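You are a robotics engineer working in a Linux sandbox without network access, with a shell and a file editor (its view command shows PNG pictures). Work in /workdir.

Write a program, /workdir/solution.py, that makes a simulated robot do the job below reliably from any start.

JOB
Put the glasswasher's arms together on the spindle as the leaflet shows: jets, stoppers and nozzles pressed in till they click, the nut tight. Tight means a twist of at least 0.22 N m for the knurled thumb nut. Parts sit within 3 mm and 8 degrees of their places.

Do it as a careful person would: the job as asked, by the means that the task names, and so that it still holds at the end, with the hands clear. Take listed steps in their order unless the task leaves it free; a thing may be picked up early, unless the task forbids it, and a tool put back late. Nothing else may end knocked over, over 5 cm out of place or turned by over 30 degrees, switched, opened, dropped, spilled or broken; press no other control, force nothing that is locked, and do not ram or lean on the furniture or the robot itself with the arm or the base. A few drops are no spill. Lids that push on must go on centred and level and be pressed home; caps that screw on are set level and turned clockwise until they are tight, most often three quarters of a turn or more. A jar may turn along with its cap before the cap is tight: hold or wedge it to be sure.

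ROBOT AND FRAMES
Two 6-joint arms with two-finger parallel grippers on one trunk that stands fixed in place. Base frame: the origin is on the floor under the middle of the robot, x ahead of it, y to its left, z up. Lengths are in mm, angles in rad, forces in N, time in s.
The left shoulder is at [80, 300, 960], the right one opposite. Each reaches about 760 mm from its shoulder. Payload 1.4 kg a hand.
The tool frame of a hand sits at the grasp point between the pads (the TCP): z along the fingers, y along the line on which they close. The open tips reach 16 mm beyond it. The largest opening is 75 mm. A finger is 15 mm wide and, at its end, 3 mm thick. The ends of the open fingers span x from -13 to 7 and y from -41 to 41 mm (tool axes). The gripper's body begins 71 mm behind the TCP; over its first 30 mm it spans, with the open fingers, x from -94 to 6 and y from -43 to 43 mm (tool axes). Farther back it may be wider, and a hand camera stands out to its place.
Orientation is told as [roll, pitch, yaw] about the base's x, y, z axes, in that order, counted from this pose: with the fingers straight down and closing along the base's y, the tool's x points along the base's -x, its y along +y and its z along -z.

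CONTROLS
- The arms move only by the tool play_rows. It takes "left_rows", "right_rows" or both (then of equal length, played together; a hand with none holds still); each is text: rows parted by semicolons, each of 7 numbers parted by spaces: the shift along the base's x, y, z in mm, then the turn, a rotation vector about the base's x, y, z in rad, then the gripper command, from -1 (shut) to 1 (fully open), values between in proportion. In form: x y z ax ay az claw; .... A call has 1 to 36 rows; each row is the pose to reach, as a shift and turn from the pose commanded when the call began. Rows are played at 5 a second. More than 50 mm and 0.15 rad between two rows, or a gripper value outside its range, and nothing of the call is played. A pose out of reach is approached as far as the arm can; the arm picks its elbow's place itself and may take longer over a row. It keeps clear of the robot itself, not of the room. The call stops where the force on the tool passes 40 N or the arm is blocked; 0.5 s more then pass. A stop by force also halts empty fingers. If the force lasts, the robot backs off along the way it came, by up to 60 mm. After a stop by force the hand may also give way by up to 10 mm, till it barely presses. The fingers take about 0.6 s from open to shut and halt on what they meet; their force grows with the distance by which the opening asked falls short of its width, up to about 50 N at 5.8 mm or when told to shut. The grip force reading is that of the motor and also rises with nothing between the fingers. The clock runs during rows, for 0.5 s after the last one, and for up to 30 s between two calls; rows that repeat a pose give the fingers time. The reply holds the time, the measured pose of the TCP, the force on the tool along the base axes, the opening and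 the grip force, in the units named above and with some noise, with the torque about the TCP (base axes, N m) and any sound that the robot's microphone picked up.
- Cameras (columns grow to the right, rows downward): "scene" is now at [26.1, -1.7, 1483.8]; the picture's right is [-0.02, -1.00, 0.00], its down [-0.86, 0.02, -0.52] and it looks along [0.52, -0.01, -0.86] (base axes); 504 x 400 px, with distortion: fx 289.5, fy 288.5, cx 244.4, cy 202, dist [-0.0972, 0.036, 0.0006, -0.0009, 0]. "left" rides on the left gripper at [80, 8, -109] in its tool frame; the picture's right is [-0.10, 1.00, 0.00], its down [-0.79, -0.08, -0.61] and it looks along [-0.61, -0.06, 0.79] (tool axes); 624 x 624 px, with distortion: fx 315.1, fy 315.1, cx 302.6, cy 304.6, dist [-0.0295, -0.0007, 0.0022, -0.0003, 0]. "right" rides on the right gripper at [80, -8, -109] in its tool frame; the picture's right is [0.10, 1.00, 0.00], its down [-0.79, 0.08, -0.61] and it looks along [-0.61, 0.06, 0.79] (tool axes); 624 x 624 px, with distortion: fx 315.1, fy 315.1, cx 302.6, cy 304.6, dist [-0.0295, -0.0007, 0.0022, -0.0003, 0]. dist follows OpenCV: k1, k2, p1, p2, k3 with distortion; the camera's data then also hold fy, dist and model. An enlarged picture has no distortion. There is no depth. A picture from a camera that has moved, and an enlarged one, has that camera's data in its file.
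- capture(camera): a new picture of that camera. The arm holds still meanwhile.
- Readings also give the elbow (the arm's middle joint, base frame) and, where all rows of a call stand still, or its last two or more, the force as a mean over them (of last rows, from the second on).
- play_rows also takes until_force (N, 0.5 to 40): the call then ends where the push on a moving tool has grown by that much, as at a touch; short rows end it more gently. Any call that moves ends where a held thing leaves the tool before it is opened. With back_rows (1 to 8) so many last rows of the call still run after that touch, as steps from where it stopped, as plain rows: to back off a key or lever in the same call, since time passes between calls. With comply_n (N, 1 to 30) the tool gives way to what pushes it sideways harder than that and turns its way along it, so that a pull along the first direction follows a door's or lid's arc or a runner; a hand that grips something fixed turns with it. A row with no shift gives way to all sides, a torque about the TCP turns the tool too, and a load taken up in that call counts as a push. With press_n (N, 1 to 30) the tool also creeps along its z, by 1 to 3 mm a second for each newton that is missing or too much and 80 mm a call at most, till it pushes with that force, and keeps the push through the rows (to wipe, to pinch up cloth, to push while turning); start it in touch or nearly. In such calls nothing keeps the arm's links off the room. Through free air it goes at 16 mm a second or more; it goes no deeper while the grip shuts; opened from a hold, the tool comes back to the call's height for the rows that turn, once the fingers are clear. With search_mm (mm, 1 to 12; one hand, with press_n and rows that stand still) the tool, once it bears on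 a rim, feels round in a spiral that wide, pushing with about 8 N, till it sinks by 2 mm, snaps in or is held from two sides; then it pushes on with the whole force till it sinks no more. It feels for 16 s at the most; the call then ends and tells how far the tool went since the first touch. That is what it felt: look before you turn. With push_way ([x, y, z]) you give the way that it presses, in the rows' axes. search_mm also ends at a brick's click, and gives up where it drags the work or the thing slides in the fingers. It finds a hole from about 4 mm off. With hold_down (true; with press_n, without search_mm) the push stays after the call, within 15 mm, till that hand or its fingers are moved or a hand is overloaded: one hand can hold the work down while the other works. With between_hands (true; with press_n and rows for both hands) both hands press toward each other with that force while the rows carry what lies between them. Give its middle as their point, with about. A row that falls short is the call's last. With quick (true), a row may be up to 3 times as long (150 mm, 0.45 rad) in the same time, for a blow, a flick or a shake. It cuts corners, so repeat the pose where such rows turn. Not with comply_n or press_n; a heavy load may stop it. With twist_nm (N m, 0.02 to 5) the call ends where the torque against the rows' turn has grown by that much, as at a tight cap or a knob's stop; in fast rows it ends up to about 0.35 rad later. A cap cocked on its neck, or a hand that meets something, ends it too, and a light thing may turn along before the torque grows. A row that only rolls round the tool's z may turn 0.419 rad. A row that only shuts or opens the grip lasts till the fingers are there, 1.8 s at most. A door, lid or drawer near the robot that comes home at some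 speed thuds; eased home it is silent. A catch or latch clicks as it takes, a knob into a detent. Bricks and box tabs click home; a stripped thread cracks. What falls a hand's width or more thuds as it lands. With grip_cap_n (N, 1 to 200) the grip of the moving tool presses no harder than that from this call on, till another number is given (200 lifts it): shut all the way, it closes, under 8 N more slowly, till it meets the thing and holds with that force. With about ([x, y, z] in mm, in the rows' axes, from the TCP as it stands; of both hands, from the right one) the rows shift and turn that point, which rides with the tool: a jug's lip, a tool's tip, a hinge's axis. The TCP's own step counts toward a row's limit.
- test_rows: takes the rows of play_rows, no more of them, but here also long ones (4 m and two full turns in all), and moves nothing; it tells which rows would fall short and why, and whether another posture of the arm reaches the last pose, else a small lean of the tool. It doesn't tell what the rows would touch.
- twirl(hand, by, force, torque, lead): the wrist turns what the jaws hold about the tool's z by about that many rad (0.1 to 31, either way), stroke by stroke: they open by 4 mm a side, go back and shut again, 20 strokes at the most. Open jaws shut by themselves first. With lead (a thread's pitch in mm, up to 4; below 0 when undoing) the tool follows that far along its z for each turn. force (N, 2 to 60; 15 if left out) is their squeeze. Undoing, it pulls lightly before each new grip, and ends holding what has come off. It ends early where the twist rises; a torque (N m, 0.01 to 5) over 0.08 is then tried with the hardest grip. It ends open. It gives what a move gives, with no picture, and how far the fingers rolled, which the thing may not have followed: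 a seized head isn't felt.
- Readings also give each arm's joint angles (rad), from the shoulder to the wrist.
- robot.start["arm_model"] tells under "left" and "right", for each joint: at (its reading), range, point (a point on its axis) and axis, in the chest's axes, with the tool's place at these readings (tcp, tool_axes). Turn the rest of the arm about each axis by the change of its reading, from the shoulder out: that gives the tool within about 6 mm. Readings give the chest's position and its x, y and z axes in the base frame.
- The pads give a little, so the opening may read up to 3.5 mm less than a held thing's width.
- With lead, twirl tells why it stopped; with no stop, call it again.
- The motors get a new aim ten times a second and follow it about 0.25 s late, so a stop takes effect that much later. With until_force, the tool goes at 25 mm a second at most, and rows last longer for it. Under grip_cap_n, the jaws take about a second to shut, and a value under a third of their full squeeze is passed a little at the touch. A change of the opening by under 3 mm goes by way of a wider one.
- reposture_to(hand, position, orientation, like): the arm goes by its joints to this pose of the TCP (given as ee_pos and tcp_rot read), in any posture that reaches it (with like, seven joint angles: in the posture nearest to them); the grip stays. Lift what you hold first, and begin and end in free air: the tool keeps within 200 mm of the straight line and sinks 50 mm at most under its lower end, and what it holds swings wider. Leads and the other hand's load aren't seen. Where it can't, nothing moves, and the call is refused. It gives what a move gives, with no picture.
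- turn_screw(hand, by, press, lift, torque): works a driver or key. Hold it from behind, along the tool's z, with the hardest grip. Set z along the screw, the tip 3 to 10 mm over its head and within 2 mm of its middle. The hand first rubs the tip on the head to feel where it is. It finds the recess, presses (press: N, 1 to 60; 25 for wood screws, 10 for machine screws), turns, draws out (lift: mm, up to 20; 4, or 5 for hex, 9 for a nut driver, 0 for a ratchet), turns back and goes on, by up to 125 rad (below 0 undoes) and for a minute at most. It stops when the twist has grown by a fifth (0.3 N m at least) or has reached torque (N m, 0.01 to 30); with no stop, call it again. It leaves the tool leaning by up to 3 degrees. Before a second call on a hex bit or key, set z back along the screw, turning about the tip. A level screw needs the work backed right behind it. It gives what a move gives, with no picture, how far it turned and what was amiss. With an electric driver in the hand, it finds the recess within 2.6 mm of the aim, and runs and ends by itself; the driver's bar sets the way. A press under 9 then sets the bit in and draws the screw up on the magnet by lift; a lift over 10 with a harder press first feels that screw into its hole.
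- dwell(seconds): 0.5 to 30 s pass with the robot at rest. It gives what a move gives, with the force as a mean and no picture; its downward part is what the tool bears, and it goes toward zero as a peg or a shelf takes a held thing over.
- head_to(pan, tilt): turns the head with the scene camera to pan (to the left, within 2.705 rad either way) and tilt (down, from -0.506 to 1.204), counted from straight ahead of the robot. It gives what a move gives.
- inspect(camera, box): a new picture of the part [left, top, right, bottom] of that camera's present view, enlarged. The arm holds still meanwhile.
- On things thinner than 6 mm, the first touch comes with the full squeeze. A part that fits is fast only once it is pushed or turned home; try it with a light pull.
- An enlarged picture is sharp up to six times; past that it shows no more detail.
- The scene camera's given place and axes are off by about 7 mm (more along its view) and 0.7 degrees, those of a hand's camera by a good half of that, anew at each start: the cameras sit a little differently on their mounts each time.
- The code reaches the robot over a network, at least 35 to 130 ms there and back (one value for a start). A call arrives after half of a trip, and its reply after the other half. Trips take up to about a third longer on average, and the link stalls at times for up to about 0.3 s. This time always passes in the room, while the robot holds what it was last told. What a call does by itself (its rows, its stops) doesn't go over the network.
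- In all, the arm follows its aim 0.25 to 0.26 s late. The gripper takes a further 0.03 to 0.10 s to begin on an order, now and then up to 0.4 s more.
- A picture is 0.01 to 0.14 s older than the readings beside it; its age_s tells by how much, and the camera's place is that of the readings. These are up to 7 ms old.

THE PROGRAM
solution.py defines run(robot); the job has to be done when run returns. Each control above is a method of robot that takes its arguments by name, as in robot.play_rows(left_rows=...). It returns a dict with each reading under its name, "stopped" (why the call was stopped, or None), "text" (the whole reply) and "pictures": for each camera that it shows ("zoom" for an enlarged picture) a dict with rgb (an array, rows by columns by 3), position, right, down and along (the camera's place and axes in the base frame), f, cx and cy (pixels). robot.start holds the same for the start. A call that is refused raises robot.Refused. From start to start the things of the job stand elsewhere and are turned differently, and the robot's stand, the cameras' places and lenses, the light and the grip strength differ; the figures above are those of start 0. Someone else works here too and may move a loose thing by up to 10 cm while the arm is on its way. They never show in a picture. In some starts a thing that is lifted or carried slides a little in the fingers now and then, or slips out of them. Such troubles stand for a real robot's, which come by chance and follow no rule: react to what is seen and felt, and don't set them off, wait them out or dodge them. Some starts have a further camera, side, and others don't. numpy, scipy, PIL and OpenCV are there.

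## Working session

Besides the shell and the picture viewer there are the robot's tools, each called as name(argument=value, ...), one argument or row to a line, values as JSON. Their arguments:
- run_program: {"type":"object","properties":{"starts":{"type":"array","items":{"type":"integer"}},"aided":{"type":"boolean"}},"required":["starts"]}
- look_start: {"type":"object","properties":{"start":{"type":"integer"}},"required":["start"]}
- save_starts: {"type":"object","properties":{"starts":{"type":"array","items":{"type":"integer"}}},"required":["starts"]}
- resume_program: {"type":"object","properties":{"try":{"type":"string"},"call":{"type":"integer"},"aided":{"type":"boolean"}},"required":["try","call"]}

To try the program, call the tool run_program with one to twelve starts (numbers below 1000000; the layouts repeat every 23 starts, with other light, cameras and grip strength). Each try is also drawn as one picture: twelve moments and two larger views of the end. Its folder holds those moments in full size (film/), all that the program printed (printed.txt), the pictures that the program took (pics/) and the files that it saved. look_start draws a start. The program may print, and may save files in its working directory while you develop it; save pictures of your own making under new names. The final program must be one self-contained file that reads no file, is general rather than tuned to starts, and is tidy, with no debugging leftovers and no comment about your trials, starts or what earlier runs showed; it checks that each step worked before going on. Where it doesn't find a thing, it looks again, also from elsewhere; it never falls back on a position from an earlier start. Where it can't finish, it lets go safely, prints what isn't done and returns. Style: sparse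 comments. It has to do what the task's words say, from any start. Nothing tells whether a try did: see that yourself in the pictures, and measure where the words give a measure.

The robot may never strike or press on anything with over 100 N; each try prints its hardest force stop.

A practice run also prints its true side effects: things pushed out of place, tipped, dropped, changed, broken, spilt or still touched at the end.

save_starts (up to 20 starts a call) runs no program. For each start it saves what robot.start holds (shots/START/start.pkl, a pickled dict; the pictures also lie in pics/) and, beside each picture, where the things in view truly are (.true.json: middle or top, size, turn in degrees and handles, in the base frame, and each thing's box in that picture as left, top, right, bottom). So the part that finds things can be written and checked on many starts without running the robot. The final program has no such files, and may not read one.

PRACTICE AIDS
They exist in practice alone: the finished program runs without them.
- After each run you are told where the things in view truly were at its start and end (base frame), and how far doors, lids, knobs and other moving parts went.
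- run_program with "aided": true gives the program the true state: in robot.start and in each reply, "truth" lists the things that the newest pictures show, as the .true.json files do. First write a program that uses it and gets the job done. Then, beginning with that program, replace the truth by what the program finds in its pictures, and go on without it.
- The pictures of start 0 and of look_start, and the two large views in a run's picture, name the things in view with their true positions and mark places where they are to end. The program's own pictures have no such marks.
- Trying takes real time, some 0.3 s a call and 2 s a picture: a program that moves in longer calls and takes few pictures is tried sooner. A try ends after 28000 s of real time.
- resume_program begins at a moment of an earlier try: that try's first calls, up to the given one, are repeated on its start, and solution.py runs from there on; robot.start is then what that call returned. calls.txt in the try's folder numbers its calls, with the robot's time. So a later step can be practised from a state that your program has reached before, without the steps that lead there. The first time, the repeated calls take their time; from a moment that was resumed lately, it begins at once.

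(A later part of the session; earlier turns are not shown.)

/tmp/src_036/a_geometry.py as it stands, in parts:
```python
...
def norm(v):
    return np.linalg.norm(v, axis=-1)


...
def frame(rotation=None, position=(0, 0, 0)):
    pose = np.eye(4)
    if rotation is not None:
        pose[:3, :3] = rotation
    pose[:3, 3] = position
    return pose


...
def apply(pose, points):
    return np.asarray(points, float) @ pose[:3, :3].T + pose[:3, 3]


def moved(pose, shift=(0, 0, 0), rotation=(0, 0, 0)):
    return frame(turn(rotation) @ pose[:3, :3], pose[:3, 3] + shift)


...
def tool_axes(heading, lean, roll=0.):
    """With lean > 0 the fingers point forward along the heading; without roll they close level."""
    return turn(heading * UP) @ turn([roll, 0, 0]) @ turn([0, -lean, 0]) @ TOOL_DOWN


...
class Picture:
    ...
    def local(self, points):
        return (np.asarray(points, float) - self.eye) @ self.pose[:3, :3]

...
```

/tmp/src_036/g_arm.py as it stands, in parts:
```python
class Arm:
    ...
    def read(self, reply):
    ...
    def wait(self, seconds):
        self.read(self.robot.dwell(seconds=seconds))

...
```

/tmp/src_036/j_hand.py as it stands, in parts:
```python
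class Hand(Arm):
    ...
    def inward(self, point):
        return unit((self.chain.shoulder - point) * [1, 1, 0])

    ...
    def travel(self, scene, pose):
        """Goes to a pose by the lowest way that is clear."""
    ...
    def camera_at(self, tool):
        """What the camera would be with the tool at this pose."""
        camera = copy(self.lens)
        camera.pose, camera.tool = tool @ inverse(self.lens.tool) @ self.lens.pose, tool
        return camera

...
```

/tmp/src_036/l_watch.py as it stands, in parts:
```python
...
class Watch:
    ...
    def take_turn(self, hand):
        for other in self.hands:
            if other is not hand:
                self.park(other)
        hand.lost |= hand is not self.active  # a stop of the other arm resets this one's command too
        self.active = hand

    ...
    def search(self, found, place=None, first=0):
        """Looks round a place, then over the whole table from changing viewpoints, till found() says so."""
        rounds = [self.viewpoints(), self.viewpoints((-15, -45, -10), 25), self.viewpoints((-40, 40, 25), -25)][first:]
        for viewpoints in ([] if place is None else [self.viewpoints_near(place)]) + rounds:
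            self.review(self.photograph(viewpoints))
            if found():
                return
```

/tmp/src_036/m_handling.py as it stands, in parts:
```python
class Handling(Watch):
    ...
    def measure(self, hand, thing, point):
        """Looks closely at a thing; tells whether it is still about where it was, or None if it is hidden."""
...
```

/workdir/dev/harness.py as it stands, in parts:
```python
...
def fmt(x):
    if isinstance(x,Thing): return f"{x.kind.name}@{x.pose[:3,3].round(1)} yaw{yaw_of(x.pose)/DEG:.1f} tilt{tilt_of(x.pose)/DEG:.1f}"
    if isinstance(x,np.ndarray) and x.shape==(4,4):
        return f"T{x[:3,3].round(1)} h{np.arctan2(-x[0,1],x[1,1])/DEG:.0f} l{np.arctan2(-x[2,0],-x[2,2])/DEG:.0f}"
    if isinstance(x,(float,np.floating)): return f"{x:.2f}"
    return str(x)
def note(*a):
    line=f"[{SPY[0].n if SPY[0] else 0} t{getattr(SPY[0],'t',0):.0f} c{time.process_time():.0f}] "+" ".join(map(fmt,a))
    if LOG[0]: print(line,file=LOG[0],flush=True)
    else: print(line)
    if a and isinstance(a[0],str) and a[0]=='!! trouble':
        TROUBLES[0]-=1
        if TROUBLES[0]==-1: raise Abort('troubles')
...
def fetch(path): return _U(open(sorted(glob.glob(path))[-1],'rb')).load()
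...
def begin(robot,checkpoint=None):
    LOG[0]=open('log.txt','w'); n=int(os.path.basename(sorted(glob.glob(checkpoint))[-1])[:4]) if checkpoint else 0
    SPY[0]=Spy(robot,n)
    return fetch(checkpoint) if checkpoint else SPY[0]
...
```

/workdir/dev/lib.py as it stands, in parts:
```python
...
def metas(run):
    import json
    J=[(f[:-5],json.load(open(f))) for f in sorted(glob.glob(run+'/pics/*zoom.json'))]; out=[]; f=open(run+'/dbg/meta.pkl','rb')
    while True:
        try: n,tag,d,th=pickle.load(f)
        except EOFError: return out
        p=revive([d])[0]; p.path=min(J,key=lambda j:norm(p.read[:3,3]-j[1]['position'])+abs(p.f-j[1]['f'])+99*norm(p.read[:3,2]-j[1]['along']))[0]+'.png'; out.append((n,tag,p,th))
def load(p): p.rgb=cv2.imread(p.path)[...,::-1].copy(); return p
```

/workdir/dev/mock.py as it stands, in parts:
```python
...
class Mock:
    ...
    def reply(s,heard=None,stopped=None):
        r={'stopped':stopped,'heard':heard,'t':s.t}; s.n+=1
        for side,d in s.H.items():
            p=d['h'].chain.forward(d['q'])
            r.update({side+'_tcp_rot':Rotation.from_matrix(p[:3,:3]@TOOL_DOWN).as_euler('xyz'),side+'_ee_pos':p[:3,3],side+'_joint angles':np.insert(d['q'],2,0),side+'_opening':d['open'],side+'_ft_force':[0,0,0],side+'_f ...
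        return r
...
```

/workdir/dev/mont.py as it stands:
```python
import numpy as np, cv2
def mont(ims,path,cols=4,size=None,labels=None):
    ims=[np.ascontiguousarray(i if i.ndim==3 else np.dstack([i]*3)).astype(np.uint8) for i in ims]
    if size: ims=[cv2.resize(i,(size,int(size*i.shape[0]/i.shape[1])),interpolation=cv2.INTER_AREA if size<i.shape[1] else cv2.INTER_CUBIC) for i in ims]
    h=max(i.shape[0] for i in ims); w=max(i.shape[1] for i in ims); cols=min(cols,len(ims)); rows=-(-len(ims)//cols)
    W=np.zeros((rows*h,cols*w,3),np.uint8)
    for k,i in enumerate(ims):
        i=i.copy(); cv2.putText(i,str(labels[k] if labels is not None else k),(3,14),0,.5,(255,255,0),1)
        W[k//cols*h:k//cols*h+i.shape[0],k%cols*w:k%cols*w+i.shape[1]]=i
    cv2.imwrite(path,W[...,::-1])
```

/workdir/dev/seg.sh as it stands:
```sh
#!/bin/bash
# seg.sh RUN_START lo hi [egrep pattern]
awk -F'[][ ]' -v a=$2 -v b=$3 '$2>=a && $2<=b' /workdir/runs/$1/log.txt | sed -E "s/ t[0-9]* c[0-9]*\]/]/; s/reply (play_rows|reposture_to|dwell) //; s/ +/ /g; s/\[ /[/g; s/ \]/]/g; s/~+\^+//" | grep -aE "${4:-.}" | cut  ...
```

```bash
cd /workdir; cat > /tmp/t_c.py <<'E'
exec(open('/workdir/dev/lib.py').read())
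run='runs/036_start'+sys.argv[1]
M=metas(run); steps=sorted(glob.glob(run+'/keep/*_step.pkl'))
j0=fetch(steps[0]); T0=[t for t in j0.scene.things[1:]]
for h in j0.hands:
    if h.side==sys.argv[2]: print((h.chain.errors[:42].reshape(7,6)/[1,1,1,DEG,DEG,DEG]),h.chain.errors[42:]/DEG)
for n,tag,p,th in M:
    if p.side==sys.argv[2] and tag=='measure':
        name,pose=th[0]; c=[t for t in T0 if t.kind.name==name and t.kind.round]
        if not c: continue
        t=min(c,key=lambda t:norm(t.middle-apply(pose,t.kind.centre))); a,b=t.middle,apply(pose,t.kind.centre)
        if norm(a-b)>25: continue
        la,lb=p.local(a),p.local(b)
        print(n,name,fmt(p.tool),'q',p.joints,'play',p.play.round(),'d',(b-a).round(1),'perp',((lb[:2]/lb[2]-la[:2]/la[2])*la[2]).round(1))
E
python3 /tmp/t_c.py 15 right
```

```text
[[-10.29   0.87  -0.4   -0.05  -0.29   0.16]
 [ -0.05   0.    -0.02   0.04   0.1    0.01]
 [  0.08   0.    -0.17  -0.    -0.53  -0.01]
 [ -0.29   0.     0.06   0.04  -5.29  -0.03]
 [ -0.06   0.    -0.07  -0.12  -0.02  -0.03]
 [ -0.06   0.09  -0.09  -0.16  -0.03  -0.65]
 [ -4.11  -0.64   2.4    0.26  -0.21   0.03]] [ 0.02  0.    0.38  0.93 -0.16 -0.03 -0.04 -0.05 -0.11 -0.07]
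100 yellow jet T[ 542.1 -116.9  800. ] h96 l22 q [ 0.32  1.16  0.74  1.25  1.19 -1.36] play [ 1.  1. -1. -1. -1. -1.] d [-0.  -0.1 -0.1] perp [ 0.1 -0.1]
127 nut T[649.6 -45.4 800.4] h30 l45 q [ 0.38  1.23  0.76  0.47  1.45 -0.11] play [ 1.  1. -1. -1. -1.  1.] d [1.7 1.1 1.4] perp [-0.1  2.2]
136 nut T[665.9 -37.9 765.8] h30 l45 q [ 0.38  1.46  0.44  0.55  1.45 -0.11] play [-0.  1. -1.  1. -0. -0.] d [14.3  6.6  1.2] perp [-2.4  4.7]
264 blue jet T[ 629.4 -335.8  811.9] h-0 l30 q [-0.07  1.07  0.93  0.71  1.52 -0.07] play [ 1.  1. -1. -1. -1.  1.] d [ 2.3 -0.2  0.8] perp [-0.4  2.2]
268 blue jet T[ 631.6 -338.7  767.2] h-0 l30 q [-0.08  1.15  0.95  0.61  1.53 -0.07] play [-1.  1.  0. -1.  0.  0.] d [ 1.5  0.5 -0.2] perp [0.4 0.5]
328 blue jet T[608.1 -77.8 809.3] h30 l31 q [ 0.36  1.21  0.67  0.83  1.48 -0.15] play [ 1.  1. -1. -1. -1.  1.] d [4.1 2.6 2.2] perp [-0.4  4.9]
333 blue jet T[608.6 -76.9 799.8] h30 l36 q [ 0.36  1.09  0.98  0.54  1.47 -0.14] play [-1. -1.  1. -1. -1.  1.] d [ 6.5 -0.2  3.1] perp [-3.9  5.4]
360 blue jet T[608.6 -78.2 809.5] h30 l31 q [ 0.36  1.21  0.67  0.83  1.48 -0.15] play [ 1.  1. -1. -1. -1.  1.] d [4.5 2.5 2.5] perp [-0.7  5.3]
365 blue jet T[608.  -77.9 792.2] h30 l36 q [ 0.35  1.1   0.98  0.53  1.46 -0.14] play [-1. -1.  1. -1. -1.  1.] d [5.5 3.4 3.8] perp [-0.6  6.7]
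393 yellow jet T[ 393.5 -194.5  809.6] h15 l23 q [0.29 0.36 2.15 0.33 1.58 0.02] play [-1. -1.  1. -1.  1.  1.] d [0.1 1.  0.1] perp [0.8 0.5]
397 yellow jet T[ 391.1 -194.7  765.3] h15 l22 q [0.3  0.49 2.18 0.19 1.58 0.02] play [ 1.  1.  1. -1.  1.  1.] d [ 0.1  0.9 -0.1] perp [0.8 0.2]
533 stopper T[ 378.9 -304.5  804. ] h0 l22 q [-0.02  0.3   2.27  0.3   1.55 -0.03] play [ 1.  1.  1. -1. -1.  1.] d [ 0.7  0.2 -0. ] perp [0.1 0.5]
539 stopper T[ 380.3 -304.6  766.4] h-0 l22 q [-0.02  0.41  2.31  0.14  1.55 -0.03] play [-1. -1.  1. -1. -1. -1.] d [ 0.7  0.3 -0.5] perp [0.3 0. ]
559 stopper T[ 584.6 -402.5  805.6] h-15 l22 q [-0.2   1.05  0.97  0.84  1.59  0.06] play [-1.  1.  1. -1. -1. -1.] d [2.  2.5 0.4] perp [2.8 1.5]
563 stopper T[ 588.  -396.3  766.8] h-15 l22 q [-0.18  1.11  0.99  0.75  1.59  0.06] play [-0.  1.  1. -1. -1. -0.] d [ 1.6 -0.1  0.3] perp [0.2 1.3]
```

```bash
cd /workdir; ls runs/036_start15/keep | head -5; cat > solution.py <<'E'
exec(open('/workdir/dev/lib.py').read())
def run(robot):
    spy=begin(robot); j=fetch('/workdir/runs/036_start15/keep/*[0-9]_step.pkl'.replace('*[0-9]',os.path.basename(sorted(glob.glob('/workdir/runs/036_start15/keep/*_step.pkl'))[0])[:4]))
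    for h in j.hands:
        h.read(robot.start); h.aim=h.motors; h.lost=False; h.bend=0.
    h=[h for h in j.hands if h.side=='right'][0]; j.take_turn(h)
    jet=min(j.scene.of(BLUE),key=lambda t:norm(t.middle-[619,-72,750])); nut=j.scene.of(NUT)[0]
    P0={jet:jet.pose.copy(),nut:nut.pose.copy()}
    for thing,tool in [(jet,frame(tool_axes(30*DEG,30*DEG),[605.8,-79.7,804.7])),(jet,frame(tool_axes(30*DEG,38*DEG),[617.8,-72.9,807.8])),(nut,frame(tool_axes(30*DEG,45*DEG),[651.9,-46.6,800.2])),(nut,frame(tool_axes(45*DEG,52*DEG),[668,-40,802]))]:
        for rep in range(2):
            try:
                if rep==0: h.travel(j.scene,h.home)
                h.travel(j.scene,tool if rep==0 else moved(tool,-3*UP+[-6,-3,0]))
            except Trouble as e: note('trouble',e)
            for k in range(3):
                thing.pose=P0[thing].copy(); note('k',k,'motors',h.motors*1000,h.pose,'F',h.force)
                j.measure(h,thing,thing.middle); h.wait(.5)
            thing.pose=P0[thing].copy()
E
```

```text
0055_step.pkl
0055_survey.pkl
0075_step.pkl
0076_step.pkl
0094_step.pkl
```

run_program(
  starts=[15],
)

```text
start 15: the program ran to its end; ended at 95 s after 62 calls; force stops 0; side effects: none; picture: runs/037_start15/film.png
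truly, at the start (base frame, mm): plastic wash arm middle [527.0, 254.0, 753.0], turned -6.0 degrees; spacer sleeve middle [471.0, 491.0, 755.0], turned -122.0 degrees; steel rinse arm middle [523.0, 358.0, 751.0], turned 0.0 degrees; bearing bush middle [438.0, 116.0, 746.0], turned -148.0 degrees; bearing bush middle [620.0, 417.0, 746.0], turned 81.0 degrees; knurled thumb nut middle [657.0, -40.0, 749.0], turned 51.0 degrees; yellow wash jet middle [529.0, -115.0, 748.0], turned -176.0 degrees; blue wash jet middle [606.0, -76.0, 751.0], turned 130.0 degrees; blue wash jet middle [447.0, -124.0, 751.0], turned -161.0 degrees; blue wash jet middle [519.0, 120.0, 753.0], turned 19.0 degrees; yellow wash jet middle [383.0, -197.0, 751.0], turned 80.0 degrees; end stopper middle [576.0, -403.0, 749.0], turned -64.0 degrees; end stopper middle [371.0, -308.0, 749.0], turned -27.0 degrees; red rinse nozzle middle [497.0, -102.0, 751.0], turned -110.0 degrees; red rinse nozzle middle [395.0, -128.0, 751.0], turned 158.0 degrees; red rinse nozzle middle [648.0, -193.0, 751.0], turned 165.0 degrees
truly, at the end (base frame, mm): plastic wash arm middle [527.0, 254.0, 753.0], turned -6.0 degrees; spacer sleeve middle [471.0, 491.0, 755.0], turned -122.0 degrees; steel rinse arm middle [523.0, 358.0, 751.0], turned 0.0 degrees; bearing bush middle [438.0, 116.0, 746.0], turned -148.0 degrees; bearing bush middle [620.0, 417.0, 746.0], turned 81.0 degrees; knurled thumb nut middle [657.0, -40.0, 749.0], turned 51.0 degrees; yellow wash jet middle [529.0, -115.0, 748.0], turned -176.0 degrees; blue wash jet middle [606.0, -76.0, 751.0], turned 130.0 degrees; blue wash jet middle [447.0, -124.0, 751.0], turned -161.0 degrees; blue wash jet middle [519.0, 120.0, 753.0], turned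 19.0 degrees; end stopper middle [371.0, -308.0, 749.0], turned -27.0 degrees; red rinse nozzle middle [648.0, 105.0, 751.0], turned 89.0 degrees; red rinse nozzle middle [497.0, -102.0, 751.0], turned -110.0 degrees; red rinse nozzle middle [648.0, -193.0, 751.0], turned 165.0 degrees; leaflet middle [819.0, -53.0, 873.0], turned -84.0 degrees; jet holder middle [520.0, -270.0, 750.0], turned -90.0 degrees
```

```bash
cd /workdir; W=200 dev/seg.sh 037_start15 0 99 | grep -v other
```

```text
[4] k 0 motors [365.02 1196.27 710.09 812.89 1478.41 -145.98] T[603.5 -79.1 804.4] h30 l30 F [-6.1 -2.48 0.28]
[5] measure blue jet@[618.8 -72.2 740.1] yaw-0.0 tilt0.1 0.98 [4.26 2.7 2.34] [0.05 -0.01 -0.] True
[6] k 1 motors [365.13 1194.46 713.36 809.44 1478.16 -145.74] T[603.8 -78.8 804.3] h30 l30 F [-6.11 -2.44 0.14]
[7] measure blue jet@[618.8 -72.2 740.1] yaw-0.0 tilt0.1 0.98 [4.13 2.49 2.1] [0.06 -0.02 -0.] True
[8] k 2 motors [365.35 1196.51 708.9 811.83 1478.25 -145.55] T[604.2 -78.6 804.8] h30 l30 F [-6.02 -2.28 0.23]
[9] measure blue jet@[618.8 -72.2 740.1] yaw-0.0 tilt0.1 0.96 [4.47 2.71 2.38] [0.04 -0.01 -0.] True
[11] k 0 motors [355.96 1156.08 813.41 754.43 1482.38 -154.53] T[598. -83.8 797.8] h30 l30 F [4.52 2.1 -0.5]
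[12] measure blue jet@[618.8 -72.2 740.1] yaw-0.0 tilt0.1 0.95 [1.22 1.45 1.02] [0.02 0.02 -0.] True
[13] k 1 motors [355.72 1156.61 812.77 754.56 1482.28 -154.74] T[598.1 -83.9 797.8] h30 l30 F [4.88 1.9 -0.11]
[14] measure blue jet@[618.8 -72.2 740.1] yaw-0.0 tilt0.1 0.83 [1.11 1.33 0.96] [-0.04 0.07 -0.] True
[15] k 2 motors [355.61 1155.73 814.51 753.71 1482.24 -154.84] T[598. -84. 797.7] h30 l30 F [4.76 2.02 -0.15]
[16] measure blue jet@[618.8 -72.2 740.1] yaw-0.0 tilt0.1 0.98 [1.36 1.48 1.13] [0.01 0.02 -0.] True
[19] k 0 motors [359.8 1091.15 965.57 528.65 1456.35 -136.05] T[614.3 -74.1 805.1] h30 l38 F [-5.69 -2.16 0.37]
[20] measure blue jet@[618.8 -72.2 740.1] yaw-0.0 tilt0.1 0.98 [0.95 1.5 0.81] [0.01 0.05 -0.] True
[21] k 1 motors [360.08 1091.91 963.67 529.76 1456.5 -135.81] T[614.6 -73.8 805.3] h30 l38 F [-5.76 -2.22 0.46]
[22] measure blue jet@[618.8 -72.2 740.1] yaw-0.0 tilt0.1 0.88 [1.16 1.55 0.98] [-0. 0.07 -0.] True
[23] k 2 motors [359.58 1092.92 961.28 531.47 1454.25 -136.27] T[614.6 -73.4 805.4] h30 l38 F [-5.46 -1.99 0.63]
[24] measure blue jet@[618.8 -72.2 740.1] yaw-0.0 tilt0.1 0.92 [1.19 1.87 1.03] [0.02 0.03 -0.] True
[26] k 0 motors [358.07 1077.66 1018.25 497.81 1462.56 -139.91] T[609. -76.5 797.5] h30 l37 F [4.48 1.9 -0.73]
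[27] measure blue jet@[618.8 -72.2 740.1] yaw-0.0 tilt0.1 0.98 [0.06 1.56 0.55] [-0. 0.05 0.] True
[28] k 1 motors [358.38 1077.46 1018.66 497.43 1463.71 -139.63] T[609. -76.6 797.5] h30 l37 F [4.53 1.71 -0.56]
[29] measure blue jet@[618.8 -72.2 740.1] yaw-0.0 tilt0.1 0.98 [0.18 1.36 0.53] [-0. 0.05 -0.] True
[30] k 2 motors [358.27 1076.65 1019.84 497.07 1463.66 -139.72] T[608.9 -76.7 797.6] h30 l37 F [4.35 1.55 -0.68]
[31] measure blue jet@[618.8 -72.2 740.1] yaw-0.0 tilt0.1 0.97 [0.17 1.4 0.54] [-0. 0.05 -0.] True
[34] k 0 motors [377.58 1238.28 769.93 460.44 1453.31 -109.04] T[648.4 -47.2 795.1] h30 l44 F [-6.13 -2.7 1.13]
[35] measure nut@[669.9 -36.1 740.6] yaw0.0 tilt0.0 0.84 [1.74 1.05 1.45] [0.28 -0.31 -0.] True
[36] k 1 motors [378.03 1238.76 769.05 459.7 1454.1 -107.82] T[648.5 -46.8 795.3] h30 l44 F [-5.66 -2.38 0.92]
[37] measure nut@[669.9 -36.1 740.6] yaw0.0 tilt0.0 0.86 [1.63 1.13 1.41] [0.28 -0.29 -0.] True
[38] k 2 motors [378.29 1239.54 766.27 461.67 1454.27 -107.61] T[648.9 -46.4 795.8] h30 l44 F [-5.79 -2.2 0.72]
[39] measure nut@[669.9 -36.1 740.6] yaw0.0 tilt0.0 0.85 [1.86 1.3 1.67] [0.29 -0.34 -0.] True
[41] k 0 motors [371.51 1206.12 868.29 395.76 1458.2 -110.77] T[642.3 -50.2 786.4] h30 l44 F [5.99 2.23 -0.78]
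[42] measure nut@[669.9 -36.1 740.6] yaw0.0 tilt0.0 0.84 [0.21 0.78 0.98] [0.34 -0.43 -0.] True
[43] k 1 motors [371.28 1206.31 867.49 396.39 1458.06 -110.96] T[642.4 -50.3 786.4] h30 l44 F [5.81 2.67 -1.06]
[44] measure nut@[669.9 -36.1 740.6] yaw0.0 tilt0.0 0.84 [0.14 0.74 0.82] [0.38 -0.46 -0.] True
[45] k 2 motors [370.94 1205.87 868.38 395.98 1457.85 -111.22] T[642.5 -50.5 786.6] h30 l44 F [5.6 2.42 -1.1]
[46] measure nut@[669.9 -36.1 740.6] yaw0.0 tilt0.0 0.82 [0.25 0.79 0.96] [0.36 -0.44 -0.] True
[49] k 0 motors [329.1 1292.1 712.85 386.32 1203.97 -303.62] T[665.4 -41. 798.] h45 l51 F [-6.61 -2.32 0.85]
[50] measure nut@[669.9 -36.1 740.6] yaw0.0 tilt0.0 0.84 [3.74 0.05 1.48] [0.34 -0.17 -0.] True
[51] k 1 motors [329.44 1292.01 712.84 385.31 1203.9 -303.06] T[665.4 -40.7 798.2] h45 l51 F [-6.03 -2.25 1.1]
[52] measure nut@[669.9 -36.1 740.6] yaw0.0 tilt0.0 0.84 [3.69 0.08 1.42] [0.35 -0.18 -0.] True
[53] k 2 motors [329.47 1292.17 712.23 385.02 1202.94 -303.52] T[665.5 -40.5 798.5] h45 l51 F [-6.28 -2.16 1.02]
[54] measure nut@[669.9 -36.1 740.6] yaw0.0 tilt0.0 0.84 [3.66 0.13 1.49] [0.37 -0.18 -0.] True
[56] k 0 motors [320.8 1253.16 810.88 324.05 1204.22 -306.29] T[660.8 -44.3 793.6] h45 l52 F [5.35 1.67 -1.1]
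[57] measure nut@[669.9 -36.1 740.6] yaw0.0 tilt0.0 0.85 [1.21 -0.06 0.87] [0.45 -0.34 -0.] True
[58] k 1 motors [320.41 1253.41 810.36 324.44 1203.95 -306.6] T[660.9 -44.6 793.6] h45 l52 F [5.58 1.9 -0.96]
[59] measure nut@[669.9 -36.1 740.6] yaw0.0 tilt0.0 0.84 [1.13 -0.03 0.82] [0.48 -0.33 -0.] True
[60] k 2 motors [320.07 1252.83 811.1 324.37 1203.72 -306.86] T[661. -44.8 793.7] h45 l52 F [5.26 1.85 -0.94]
[61] measure nut@[669.9 -36.1 740.6] yaw0.0 tilt0.0 0.85 [1.24 -0.06 0.87] [0.45 -0.31 -0.] True
```

```bash
cd /workdir; cat > solution.py <<'E'
exec(open('/workdir/dev/lib.py').read())
def run(robot):
    spy=begin(robot); j=fetch('/workdir/runs/036_start15/keep/0055_step.pkl')
    for h in j.hands:
        h.read(robot.start); h.aim=h.motors; h.lost=False; h.bend=0.
    h=[h for h in j.hands if h.side=='right'][0]; j.take_turn(h)
    jet=min(j.scene.of(BLUE),key=lambda t:norm(t.middle-[619,-72,750])); P0=jet.pose.copy()
    base=frame(tool_axes(30*DEG,30*DEG),[605.8,-79.7,804.7]); way=-h.inward(base[:3,3])
    for d in [-50,-35,-22,-14,-8,-4,0,4,8,11,8,4,0,-4,-8,-14,-22,-35,0,-20,8,-20]:
        try: h.travel(j.scene,moved(base,d*way))
        except Trouble as e: note('trouble',e)
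        jet.pose=P0.copy(); a=jet.middle; j.measure(h,jet,jet.middle); b=jet.middle; jet.pose=P0.copy()
        p=h.camera_at(h.pose); la,lb=p.local(a),p.local(b); J=np.array(h.reply['right_joint angles'])[JOINTS]
        note('d',d,'perp',((lb[:2]/lb[2]-la[:2]/la[2])*la[2]).round(1),'joints',(J*1000).round(),'finer',((h.motors-J)*1000).round(),'aim',((h.aim-h.motors)*1000).round(),h.pose,'F',h.force.round(),'T',h.torque)
E
```

```text
(no output)
```

run_program(
  starts=[15],
)

```text
start 15: the program ran to its end; ended at 59 s after 45 calls; force stops 0; side effects: none; picture: runs/038_start15/film.png
truly, at the start (base frame, mm): plastic wash arm middle [527.0, 254.0, 753.0], turned -6.0 degrees; spacer sleeve middle [471.0, 491.0, 755.0], turned -122.0 degrees; steel rinse arm middle [523.0, 358.0, 751.0], turned 0.0 degrees; bearing bush middle [438.0, 116.0, 746.0], turned -148.0 degrees; bearing bush middle [620.0, 417.0, 746.0], turned 81.0 degrees; knurled thumb nut middle [657.0, -40.0, 749.0], turned 51.0 degrees; yellow wash jet middle [529.0, -115.0, 748.0], turned -176.0 degrees; blue wash jet middle [606.0, -76.0, 751.0], turned 130.0 degrees; blue wash jet middle [447.0, -124.0, 751.0], turned -161.0 degrees; blue wash jet middle [519.0, 120.0, 753.0], turned 19.0 degrees; yellow wash jet middle [383.0, -197.0, 751.0], turned 80.0 degrees; end stopper middle [576.0, -403.0, 749.0], turned -64.0 degrees; end stopper middle [371.0, -308.0, 749.0], turned -27.0 degrees; red rinse nozzle middle [497.0, -102.0, 751.0], turned -110.0 degrees; red rinse nozzle middle [395.0, -128.0, 751.0], turned 158.0 degrees; red rinse nozzle middle [648.0, -193.0, 751.0], turned 165.0 degrees
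truly, at the end (base frame, mm): plastic wash arm middle [527.0, 254.0, 753.0], turned -6.0 degrees; spacer sleeve middle [471.0, 491.0, 755.0], turned -122.0 degrees; steel rinse arm middle [523.0, 358.0, 751.0], turned 0.0 degrees; bearing bush middle [438.0, 116.0, 746.0], turned -148.0 degrees; bearing bush middle [620.0, 417.0, 746.0], turned 81.0 degrees; knurled thumb nut middle [657.0, -40.0, 749.0], turned 51.0 degrees; yellow wash jet middle [529.0, -115.0, 748.0], turned -176.0 degrees; blue wash jet middle [606.0, -76.0, 751.0], turned 130.0 degrees; blue wash jet middle [447.0, -124.0, 751.0], turned -161.0 degrees; blue wash jet middle [519.0, 120.0, 753.0], turned 19.0 degrees; end stopper middle [371.0, -308.0, 749.0], turned -27.0 degrees; red rinse nozzle middle [497.0, -102.0, 751.0], turned -110.0 degrees; red rinse nozzle middle [648.0, -193.0, 751.0], turned 165.0 degrees; jet holder middle [520.0, -270.0, 750.0], turned -90.0 degrees; leaflet middle [819.0, -53.0, 873.0], turned -84.0 degrees
```

```bash
cd /workdir; W=220 dev/seg.sh 038_start15 0 99 | grep -v "other\|measure"
```

```text
[4] d -50 perp [1.2 1.] joints [354. 922. 1248. 552. 1475. -154.] finer [1. -0. -1. -0. -2. 1.] aim [-5. 24. -30. -8. -10. -12.] T[557.9 -98.8 803.5] h30 l30 F [-5. -1. 0.] T [-0.01 0.04 -0.05]
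[6] d -35 perp [0.5 1.4] joints [361. 986. 1117. 604. 1482. -150.] finer [1. 1. 0. -0. 0. 2.] aim [7. 28. -33. 28. 15. 12.] T[574.8 -92.4 805.9] h30 l31 F [-5. -2. 0.] T [0.03 -0.04 0.07]
[8] d -22 perp [0.4 1.8] joints [363. 1049. 995. 665. 1485. -150.] finer [0. 2. -2. 2. -0. -1.] aim [6. 32. -41. 32. 13. 2.] T[585.7 -87.7 805.5] h30 l30 F [-6. -2. -0.] T [0.05 -0.04 0.03]
[10] d -14 perp [-0. 2.2] joints [361. 1101. 895. 719. 1478. -150.] finer [1. 0. 1. -1. 1. 0.] aim [1. 31. -40. 30. -12. -1.] T[592.8 -84.6 805.1] h30 l30 F [-6. -2. 0.] T [0.01 -0.04 -0.05]
[12] d -8 perp [-0.1 3.2] joints [361. 1143. 813. 761. 1484. -150.] finer [0. 2. -1. 1. -1. -1.] aim [1. 29. -37. 27. 15. 1.] T[598.2 -82.6 804.7] h30 l30 F [-7. -2. -0.] T [0.08 -0.03 -0.02]
[14] d -4 perp [-0.6 3.9] joints [361. 1171. 757. 789. 1484. -150.] finer [-1. -0. 1. -1. -1. 0.] aim [1. 33. -43. 31. 15. -1.] T[602. -81.1 805.4] h30 l30 F [-6. -2. 1.] T [0.03 -0.04 0.]
[16] d 0 perp [-1.2 5.1] joints [361. 1201. 698. 817. 1485. -150.] finer [1. -1. 2. -2. 2. 1.] aim [-1. 39. -54. 38. 12. -1.] T[605.7 -80.3 805.2] h30 l30 F [-7. -2. -0.] T [0.05 -0.01 0.01]
[18] d 4 perp [-1.7 5.9] joints [361. 1232. 623. 846. 1482. -150.] finer [1. 0. -1. -1. 0. 1.] aim [-0. 49. -54. 50. -15. 0.] T[612.6 -77.6 810.1] h30 l31 F [-3. -1. 1.] T [0.01 -0.05 -0.03]
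[20] d 8 perp [-2.4 8.4] joints [361. 1283. 527. 894. 1480. -145.] finer [1. 4. -7. 5. -1. 0.] aim [0. 50. -52. 47. -12. 9.] T[615.3 -75.9 808.2] h30 l31 F [1. 0. 1.] T [-0.02 -0.05 0.04]
[20] trouble out of reach
[21] d 11 perp [-2.3 8.4] joints [361. 1283. 527. 894. 1480. -145.] finer [1. 4. -7. 5. -1. 0.] aim [0. 50. -52. 47. -12. 9.] T[615.3 -75.9 808.2] h30 l31 F [1. 0. 1.] T [-0.02 -0.05 0.04]
[23] d 8 perp [-3.2 9.5] joints [361. 1295. 520. 908. 1485. -152.] finer [1. 1. -1. -1. 1. 2.] aim [0. 44. -51. 39. 12. -13.] T[612.6 -77.6 802.1] h30 l30 F [-0. 0. 1.] T [0.05 0.01 -0.01]
[25] d 4 perp [-1.7 6.3] joints [361. 1229. 660. 834. 1477. -150.] finer [1. -0. 2. -2. 1. 1.] aim [1. -5. -39. 19. -10. -2.] T[606.4 -79.1 799.8] h30 l30 F [-2. -1. -1.] T [-0.05 0. -0.01]
[27] d 0 perp [-0.4 3.4] joints [360. 1199. 721. 801. 1482. -150.] finer [0. 3. -6. 5. 0. -0.] aim [2. -11. -14. 7. 15. 1.] T[603.6 -80.3 799.7] h30 l30 F [2. 1. -0.] T [0.03 0.03 0.03]
[29] d -4 perp [-0.1 2.7] joints [360. 1185. 757. 787. 1482. -152.] finer [-0. 0. -1. 1. 1. 1.] aim [1. -26. 11. -8. 15. 0.] T[600.2 -81.8 797.4] h30 l29 F [5. 2. -0.] T [0.02 0.09 0.]
[31] d -8 perp [-0.1 1.8] joints [360. 1148. 834. 749. 1484. -150.] finer [-0. 4. -7. 5. 0. 0.] aim [1. -26. -3. -2. 14. -2.] T[595.1 -84. 795.8] h30 l29 F [6. 2. -1.] T [-0.02 0.05 0.03]
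[33] d -14 perp [0.3 1.4] joints [360. 1112. 897. 726. 1480. -152.] finer [-0. 2. -5. 3. 0. 2.] aim [1. -30. 10. -12. 5. -0.] T[589.5 -86.1 798.] h30 l29 F [6. 2. -0.] T [0. 0.06 -0.01]
[35] d -22 perp [0.3 1.1] joints [358. 1059. 993. 672. 1480. -152.] finer [2. 2. -1. 1. 1. 2.] aim [0. -28. 1. -3. 1. -0.] T[583.1 -88.5 799.6] h30 l30 F [5. 2. -0.] T [-0.01 0. -0.02]
[37] d -35 perp [0.9 0.8] joints [353. 993. 1110. 620. 1475. -152.] finer [0. 1. -1. -0. -0. 2.] aim [-3. -29. 8. -9. -8. -1.] T[572.9 -94.1 802.9] h30 l30 F [4. 2. -0.] T [-0.06 0.02 0.01]
[39] d 0 perp [-0.3 3.6] joints [361. 1213. 663. 820. 1482. -150.] finer [1. -1. 1. -0. 0. -0.] aim [7. 41. -18. 39. 16. -1.] T[611.4 -78. 810.4] h30 l31 F [-2. -1. 0.] T [0.02 -0.02 0.02]
[41] d -20 perp [0.6 2.1] joints [360. 1072. 1000. 688. 1484. -152.] finer [0. 1. -2. 1. -1. -0.] aim [3. -30. -31. -6. 16. 1.] T[576.5 -91.4 790.3] h30 l28 F [1. 0. -1.] T [0.04 0.01 0.03]
[43] d 8 perp [0. 0.] joints [363. 1344. 480. 949. 1485. -150.] finer [0. -4. 6. -5. 1. 0.] aim [7. 0. -11. 6. 14. 13.] T[604.8 -80.4 784.4] h30 l27 F [-0. -1. -0.] T [-0.01 0.07 0.05]
[45] d -20 perp [0. 0.] joints [356. 1037. 1016. 656. 1477. -150.] finer [1. -0. -1. 0. -1. -0.] aim [-4. 4. -49. 27. -6. 13.] T[583.8 -88.1 806.7] h30 l31 F [1. 1. -0.] T [-0.01 -0.09 -0.03]
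```

```bash
cd /workdir; cat > /tmp/t_c.py <<'E'
exec(open('/workdir/dev/lib.py').read())
for s in (0,1,2,4,5,7,9,11,15,17):
  run=f'runs/036_start{s}'
  M=metas(run); steps=sorted(glob.glob(run+'/keep/*_step.pkl'))
  j0=fetch([f for f in steps if len(fetch(f).scene.things)>8][0]); T0=[t for t in j0.scene.things[1:]]
  for h in j0.hands:
    out=[]
    for n,tag,p,th in M:
      if p.side==h.side and tag=='measure' and p.joints[2]<.9:
        name,pose=th[0]; c=[t for t in T0 if t.kind.name==name and t.kind.round]
        if not c: continue
        t=min(c,key=lambda t:norm(t.middle-apply(pose,t.kind.centre))); a,b=t.middle,apply(pose,t.kind.centre)
        if norm(a-b)>18: continue
        la,lb=p.local(a),p.local(b)
        out.append((p.joints[2],p.joints[1],((lb[:2]/lb[2]-la[:2]/la[2])*la[2])[1]))
    e=h.chain.errors
    print(s,h.side[0],'off',(e[[4,10,16,22]]/DEG).round(1),' '.join(f'{a:.2f}/{b:.2f}:{c:.1f}' for a,b,c in sorted(out)))
E
python3 /tmp/t_c.py; python3 - <<'E'
import pickle
d=pickle.load(open('/workdir/shots/15/start.pkl','rb')); m=d['arm_model']['right']
for k,v in m.items(): print(k,v)
print(d['pictures'].keys())
E
```

```text
0 r off [-1.2  0.3  0.2 -1.4] 0.75/1.17:0.2 0.82/1.14:0.0 0.83/1.21:-0.5 0.88/1.19:-0.1
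0 l off [-0.9  0.3  0.1  1. ] 
1 r off [-0.8  0.6 -0.3 -0.8] 0.78/1.13:-0.2 0.86/1.10:-1.2 0.86/1.17:0.0
1 l off [-1.1  0.4  0.   0.4] 
2 r off [-1.5  0.4  0.  -1.8] 0.64/1.24:-0.2 0.71/1.16:-0.1 0.72/1.18:2.5 0.73/1.25:3.2 0.76/1.22:0.4 0.78/1.26:-0.1
2 l off [-1.2  0.3 -0.   0.3] 0.75/1.16:0.2 0.80/1.19:-0.4 0.83/1.21:0.1 0.83/1.26:0.4
4 r off [-1.1  0.2  0.2  2.8] 
4 l off [-0.8  0.1 -0.1 -0.2] 0.86/1.14:-0.1
5 r off [-0.7  0.3 -0.1  2.8] 0.73/1.17:-0.3 0.73/1.18:-0.1 0.80/1.22:0.9 0.80/1.21:-0.3 0.85/1.08:0.1
5 l off [-0.6  0.2 -0.  -1.9] 
7 r off [-1.1  0.4  0.2  0.1] 0.61/1.22:0.0 0.71/1.25:-0.1 0.89/1.10:-0.3
7 l off [-0.8  0.2  0.2 -2.1] 0.62/1.34:-1.1 0.62/1.34:-1.3 0.63/1.34:-1.4 0.63/1.35:-1.1 0.63/1.34:-1.2 0.64/1.42:-0.6 0.64/1.42:-0.8 0.64/1.33:-1.3 0.64/1.42:-1.2 0.64/1.35:-1.3 0.65/1.42:-0.9 0.65/1.42:-0.9 0.65/1.42:-0.9 0.65/1.41:-0.4 0.65/1.33:-1.0 0.66/1.41:-0.9 0.66/1.41:-0.5 0.66/1.33:-1.1 0.66/1.33:-1.2 0.67/1.40:-0.8 0.67/1.41:-1.0 0.68/1.32:-1.0
9 r off [-1.   0.1  0.1 -0.7] 0.84/1.15:-0.3 0.89/1.21:-0.4
9 l off [-1.4  0.4  0.1  1.6] 
11 r off [-1.4  0.7 -0.  -2.9] 0.62/1.22:2.4 0.68/1.27:0.7 0.77/1.14:1.4 0.80/1.20:0.9
11 l off [-1.2  0.5  0.2 -1.7] 
15 r off [-0.3  0.1 -0.5 -5.3] 0.44/1.46:4.7 0.67/1.21:5.3 0.67/1.21:4.9 0.74/1.16:-0.1 0.76/1.23:2.2
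15 l off [-1.1  0.7 -0.  -0.3] 
17 r off [-1.4  0.4  0.4  1.3] 0.77/1.14:-0.3 0.80/1.13:-0.2 0.85/1.18:0.4 0.85/1.18:-0.5
17 l off [-1.3  0.5  0.1  0.1] 0.69/1.20:0.1
at [0.49044, 0.19373, 0.0, 1.42105, 1.54078, 1.57743, 0.47822]
range [[-2.58309, 3.01942], [-1.53589, 2.05949], [0.0, 0.0], [0.03491, 3.05433], [-1.53589, 1.53589], [0.03491, 3.10669], [-2.05949, 2.05949]]
point [[60.0, -300.0, -40.9], [77.6, -290.6, 0.0], [77.6, -290.6, 0.0], [122.5, -266.6, 259.1], [340.7, -150.1, 308.2], [374.6, -132.0, 233.7], [339.5, -151.0, 199.0]]
axis [[0.0, 0.0, 1.0], [-0.471, 0.8821, 0.0], [0.0, 0.0, 0.0], [-0.471, 0.8821, 0.0], [-0.471, 0.8821, 0.0], [-0.882, -0.471, 0.0139], [-0.0091, -0.0125, -0.9999]]
slides [False, False, False, False, False, False, False]
tcp [294.3, -153.2, 68.4]
tool_axes [[-0.9999, -0.0121, 0.0093], [-0.0122, 0.9999, -0.0123], [-0.0091, -0.0125, -0.9999]]
dict_keys(['scene', 'right', 'left'])
```

View /workdir/runs/038_start15/film.png

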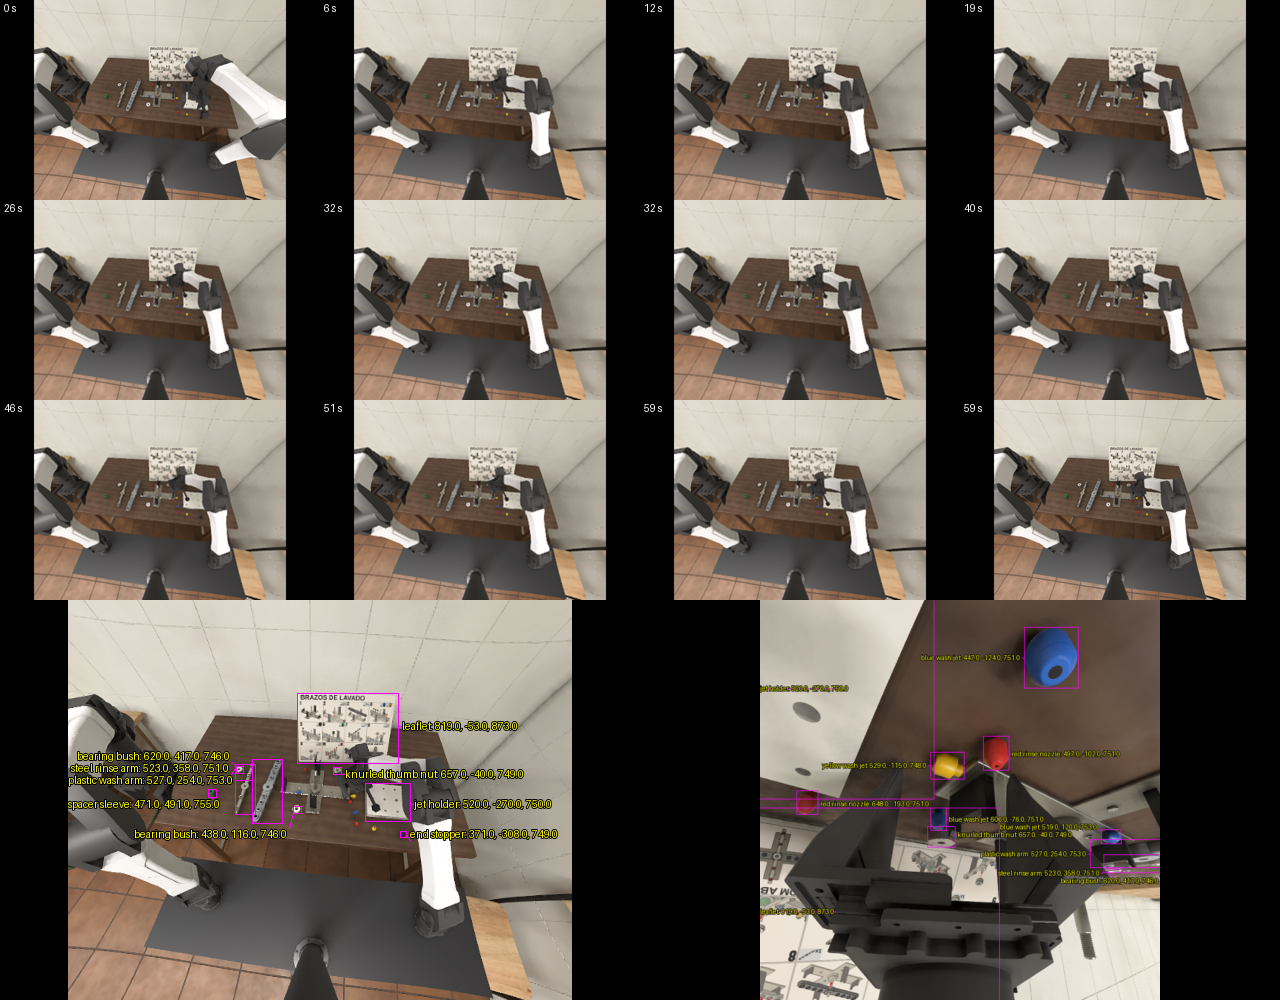

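```bash
cd /workdir; grep -ac "stray pop" runs/036_start*/log.txt; W=150 dev/seg.sh 036_start9 55 400 'found (blue|stand|yellow)|== fit|relay|trouble|recover|review|shove|STOP|moved|gone' | head -70; grep -n "def slack" -A14 src/*.py
```

```text
runs/036_start0/log.txt:0
runs/036_start1/log.txt:0
runs/036_start11/log.txt:0
runs/036_start15/log.txt:0
runs/036_start17/log.txt:0
runs/036_start2/log.txt:0
runs/036_start4/log.txt:0
runs/036_start5/log.txt:0
runs/036_start7/log.txt:0
runs/036_start9/log.txt:0
[56] found stand@[540.1 -153.2 739.6] yaw-0.3 tilt0.1 0.71
[56] found blue jet@[487.1 -622. 740.] yaw0.0 tilt0.1 0.83
[56] found blue jet@[446.2 -198. 740.2] yaw0.0 tilt0.0 0.84
[56] found blue jet@[637.6 -521.7 740.2] yaw0.0 tilt0.0 0.79
[56] found blue jet@[644.6 -161.2 745.3] yaw-0.0 tilt0.0 0.86
[56] found yellow jet@[410.6 -561.5 740.4] yaw-0.0 tilt0.0 0.79
[56] found yellow jet@[541.8 -270.4 745.] yaw-0.0 tilt0.0 0.74
[56] == fit bush [540.16 -153.23 759.5] 2.51
[80] relay blue jet@[644.6 -161.2 745.3] yaw-0.0 tilt0.0 None None
[80] relay blue jet@[644.6 -161.2 745.3] yaw-0.0 tilt0.0 None None
[80] relay yellow jet@[541.8 -270.4 745.] yaw-0.0 tilt0.0 T[360. 45. 740.] h-0 l-180 0.77
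[97] relay blue jet@[644.6 -161.2 745.3] yaw-0.0 tilt0.0 None None
[97] relay blue jet@[644.6 -161.2 745.3] yaw-0.0 tilt0.0 None None
[97] relay nozzle@[537.1 -230. 744.8] yaw0.0 tilt0.1 T[435. -60. 740.] h-0 l-180 0.17
[121] relay blue jet@[644.6 -161.2 745.3] yaw-0.0 tilt0.0 None None
[121] relay blue jet@[644.6 -161.2 745.3] yaw-0.0 tilt0.0 None None
[121] == fit wash arm [540.16 -153.23 771.5] 2.39
[145] == fit blue jet [539.93 -203.23 790.9] 0.41
[155] !! trouble Missing(<<run_path>.Thing object at 0x7efcdd9d97b0>) stopped = self.send(aims[1:] + aims[-1:] * rest, **options)
[155] !! recover Missing blue jet@[485.8 -622. 778.8] yaw0.0 tilt0.3
[178] review blue jet@[488.4 -615. 747.9] yaw99.9 tilt89.6 0.75 lacking []
[178] == fit blue jet [539.93 -203.23 790.9] 0.76
[204] == fit blue jet [540.39 -103.23 790.9] 1.23
[225] == fit yellow jet [539.62 -269.23 790.9] 0.12
[228] !! trouble Missing(<<run_path>.Thing object at 0x7efcddb6a6c0>) 
[228] !! recover Missing yellow jet@[358.6 44.2 739.9] yaw0.0 tilt0.0
[248] review yellow jet@[391.2 108.3 747.7] yaw114.7 tilt89.8 0.66 lacking []
[248] == fit yellow jet [539.62 -269.23 790.9] 0.36
[274] relay blue jet@[644.6 -161.2 745.3] yaw-0.0 tilt0.0 None None
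[274] relay blue jet@[488.4 -615. 747.9] yaw99.9 tilt89.6 T[360. -195. 740.] h-0 l-180 5.26
[292] == fit blue jet [539.77 -236.23 790.9] 0.13
[313] relay blue jet@[644.6 -161.2 745.3] yaw-0.0 tilt0.0 None None
[313] relay blue jet@[644.6 -161.2 745.3] yaw-0.0 tilt0.0 None None
[313] !! trouble Missing(<<run_path>.Thing object at 0x7efcdd962550>) 
[313] !! recover Missing blue jet@[644.6 -161.2 745.3] yaw-0.0 tilt0.0
[333] review blue jet@[645.2 -160.8 744.8] yaw0.0 tilt0.0 0.90 lacking []
[333] relay blue jet@[645.2 -160.8 744.8] yaw0.0 tilt0.0 None None
[333] relay blue jet@[645.2 -160.8 744.8] yaw0.0 tilt0.0 None None
[333] !! trouble Missing(<<run_path>.Thing object at 0x7efcdd80f230>) 
[333] !! recover Missing blue jet@[645.2 -160.8 744.8] yaw0.0 tilt0.0
[354] review blue jet@[645. -160.7 744.6] yaw0.0 tilt0.0 0.94 lacking []
[354] relay blue jet@[645. -160.7 744.6] yaw0.0 tilt0.0 None None
[354] relay blue jet@[645. -160.7 744.6] yaw0.0 tilt0.0 None None
[354] !! trouble Missing(<<run_path>.Thing object at 0x7efcdd80fa10>) 
[354] !! recover Missing blue jet@[645. -160.7 744.6] yaw0.0 tilt0.0
[375] review blue jet@[646.4 -158.9 765.2] yaw0.0 tilt180.0 0.60 lacking []
[375] relay blue jet@[646.4 -158.9 765.2] yaw0.0 tilt180.0 None None
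[375] relay blue jet@[646.4 -158.9 765.2] yaw0.0 tilt180.0 None None
[375] !! trouble Missing(<<run_path>.Thing object at 0x7efcdd5ec1a0>) 
[375] !! recover Missing blue jet@[646.4 -158.9 765.2] yaw0.0 tilt180.0
[396] review blue jet@[645. -160.8 744.8] yaw0.0 tilt0.0 0.90 lacking []
[396] relay blue jet@[645. -160.8 744.8] yaw0.0 tilt0.0 None None
[396] relay blue jet@[645. -160.8 744.8] yaw0.0 tilt0.0 None None
[396] STOP Hopeless('blue jet: no way to get at it')
src/g_arm.py:21:    def slack(self):
src/g_arm.py-22-        return np.maximum(-self.chain.errors[46:], 1e-5)
src/g_arm.py-23-
src/g_arm.py-24-    @property
src/g_arm.py-25-    def q(self):
src/g_arm.py-26-        return self.motors - self.slack * self.play
src/g_arm.py-27-
src/g_arm.py-28-    @property
src/g_arm.py-29-    def pose(self):
src/g_arm.py-30-        return self.chain.true_tool(self.q)
src/g_arm.py-31-
src/g_arm.py-32-    @property
src/g_arm.py-33-    def clicked(self):
src/g_arm.py-34-        return self.clicks[-1:] == [1]
src/g_arm.py-35-
--
src/i_finding.py:60:def slack(kind, pose, shift, height=.7):
src/i_finding.py-61-    """How far a thing may lie from this pose of rest: shift, then turn."""
src/i_finding.py-62-    if not kind.round:
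src/i_finding.py-63-        return vec(shift, shift, height, height / 200, height / 200, .05)
src/i_finding.py-64-    if abs(pose[2, 2]) < .7:
src/i_finding.py-65-        return vec(shift, shift, height, .06, .06, .3)
src/i_finding.py-66-    tilt = .1 if pose[2, 3] > TABLE + 9 and pose[2, 2] > 0 else .01
src/i_finding.py-67-    return vec(shift, shift, height + 10 * tilt, tilt, tilt, .001)
src/i_finding.py-68-
src/i_finding.py-69-
src/i_finding.py-70-def rests(kind, place, scene):
src/i_finding.py-71-    """The poses in which a round part may rest near a place, the usual ones first."""
src/i_finding.py-72-    under = scene.ground(place[None])[0]
src/i_finding.py-73-    grounds = sorted(set(scene.ground(place + circle(9, 0))) | {under}, key=lambda ground: abs(ground - under))
src/i_finding.py-74-    feet = [np.r_[place[:2], ground] for ground in grounds]
```

```bash
cd /workdir; cat > /tmp/t_second.py <<'E'
import re,glob,numpy as np
np.set_printoptions(precision=1,suppress=True,linewidth=200)
V=lambda s:np.array(s.split(),float)
R=[]
for f in sorted(glob.glob('/workdir/runs/036_start*/log.txt')):
    L=open(f,errors='replace').read().split('\n'); st=None
    for l in L:
        if m:=re.search(r'\] grip (\w+) (.*?)@.*tilt(\S+) T\[(.*?)\] h(\S+) l(\S+)',l): st=dict(f=f[14:-8],n=l.split()[0],kind=m[2],tilt=float(m[3]),h=float(m[5]),lean=float(m[6]),ms=[])
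        elif st and (m:=re.search(r'\] measure .*tilt\S+ (\S+) \[(.*?)\] \[(.*?)\] (\w+)',l)): st['ms'].append((float(m[1]),V(m[2]),m[4]))
        elif st and (m:=re.search(r'\] hold .*? (\d\.\d+) \[(.*?)\]',l)):
            if len(st['ms'])==2 and 'arm' not in st['kind']:
                h=np.radians(st['h']); a=np.array([np.cos(h),np.sin(h),0]); s=st['ms'][1][1]; c=V(m[2])
                R.append((st['lean'],st['ms'][1][0],s@a,s[2],c@a,c[2],st['ms'][0][1]@a))
            st=None
R=np.array(R); print(len(R))
for lo,hi in((-40,15),(15,34),(34,60)):
    r=R[(R[:,0]>lo)&(R[:,0]<=hi)]; print(lo,hi,len(r),'second ahead,z / hold ahead,z / first ahead: mean',r[:,2:].mean(0),'sd',r[:,2:].std(0),'corr',np.corrcoef(r[:,2],r[:,4])[0,1].round(2),np.corrcoef(r[:,3],r[:,5])[0,1].round(2))
print(R[np.abs(R[:,2])>2])
E
python3 /tmp/t_second.py
```

```text
165
-40 15 43 second ahead,z / hold ahead,z / first ahead: mean [ 0.  -0.1  0.1 -0.1  0.5] sd [0.3 0.2 0.3 0.9 0.6] corr 0.22 0.11
15 34 76 second ahead,z / hold ahead,z / first ahead: mean [-0.  -0.1  0.1  0.1  0. ] sd [0.4 0.4 0.2 0.6 0.8] corr 0.14 -0.02
34 60 46 second ahead,z / hold ahead,z / first ahead: mean [ 0.2 -0.3  0.1  0.3 -0.5] sd [0.3 0.5 0.3 0.8 0.5] corr 0.04 -0.07
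[]
```

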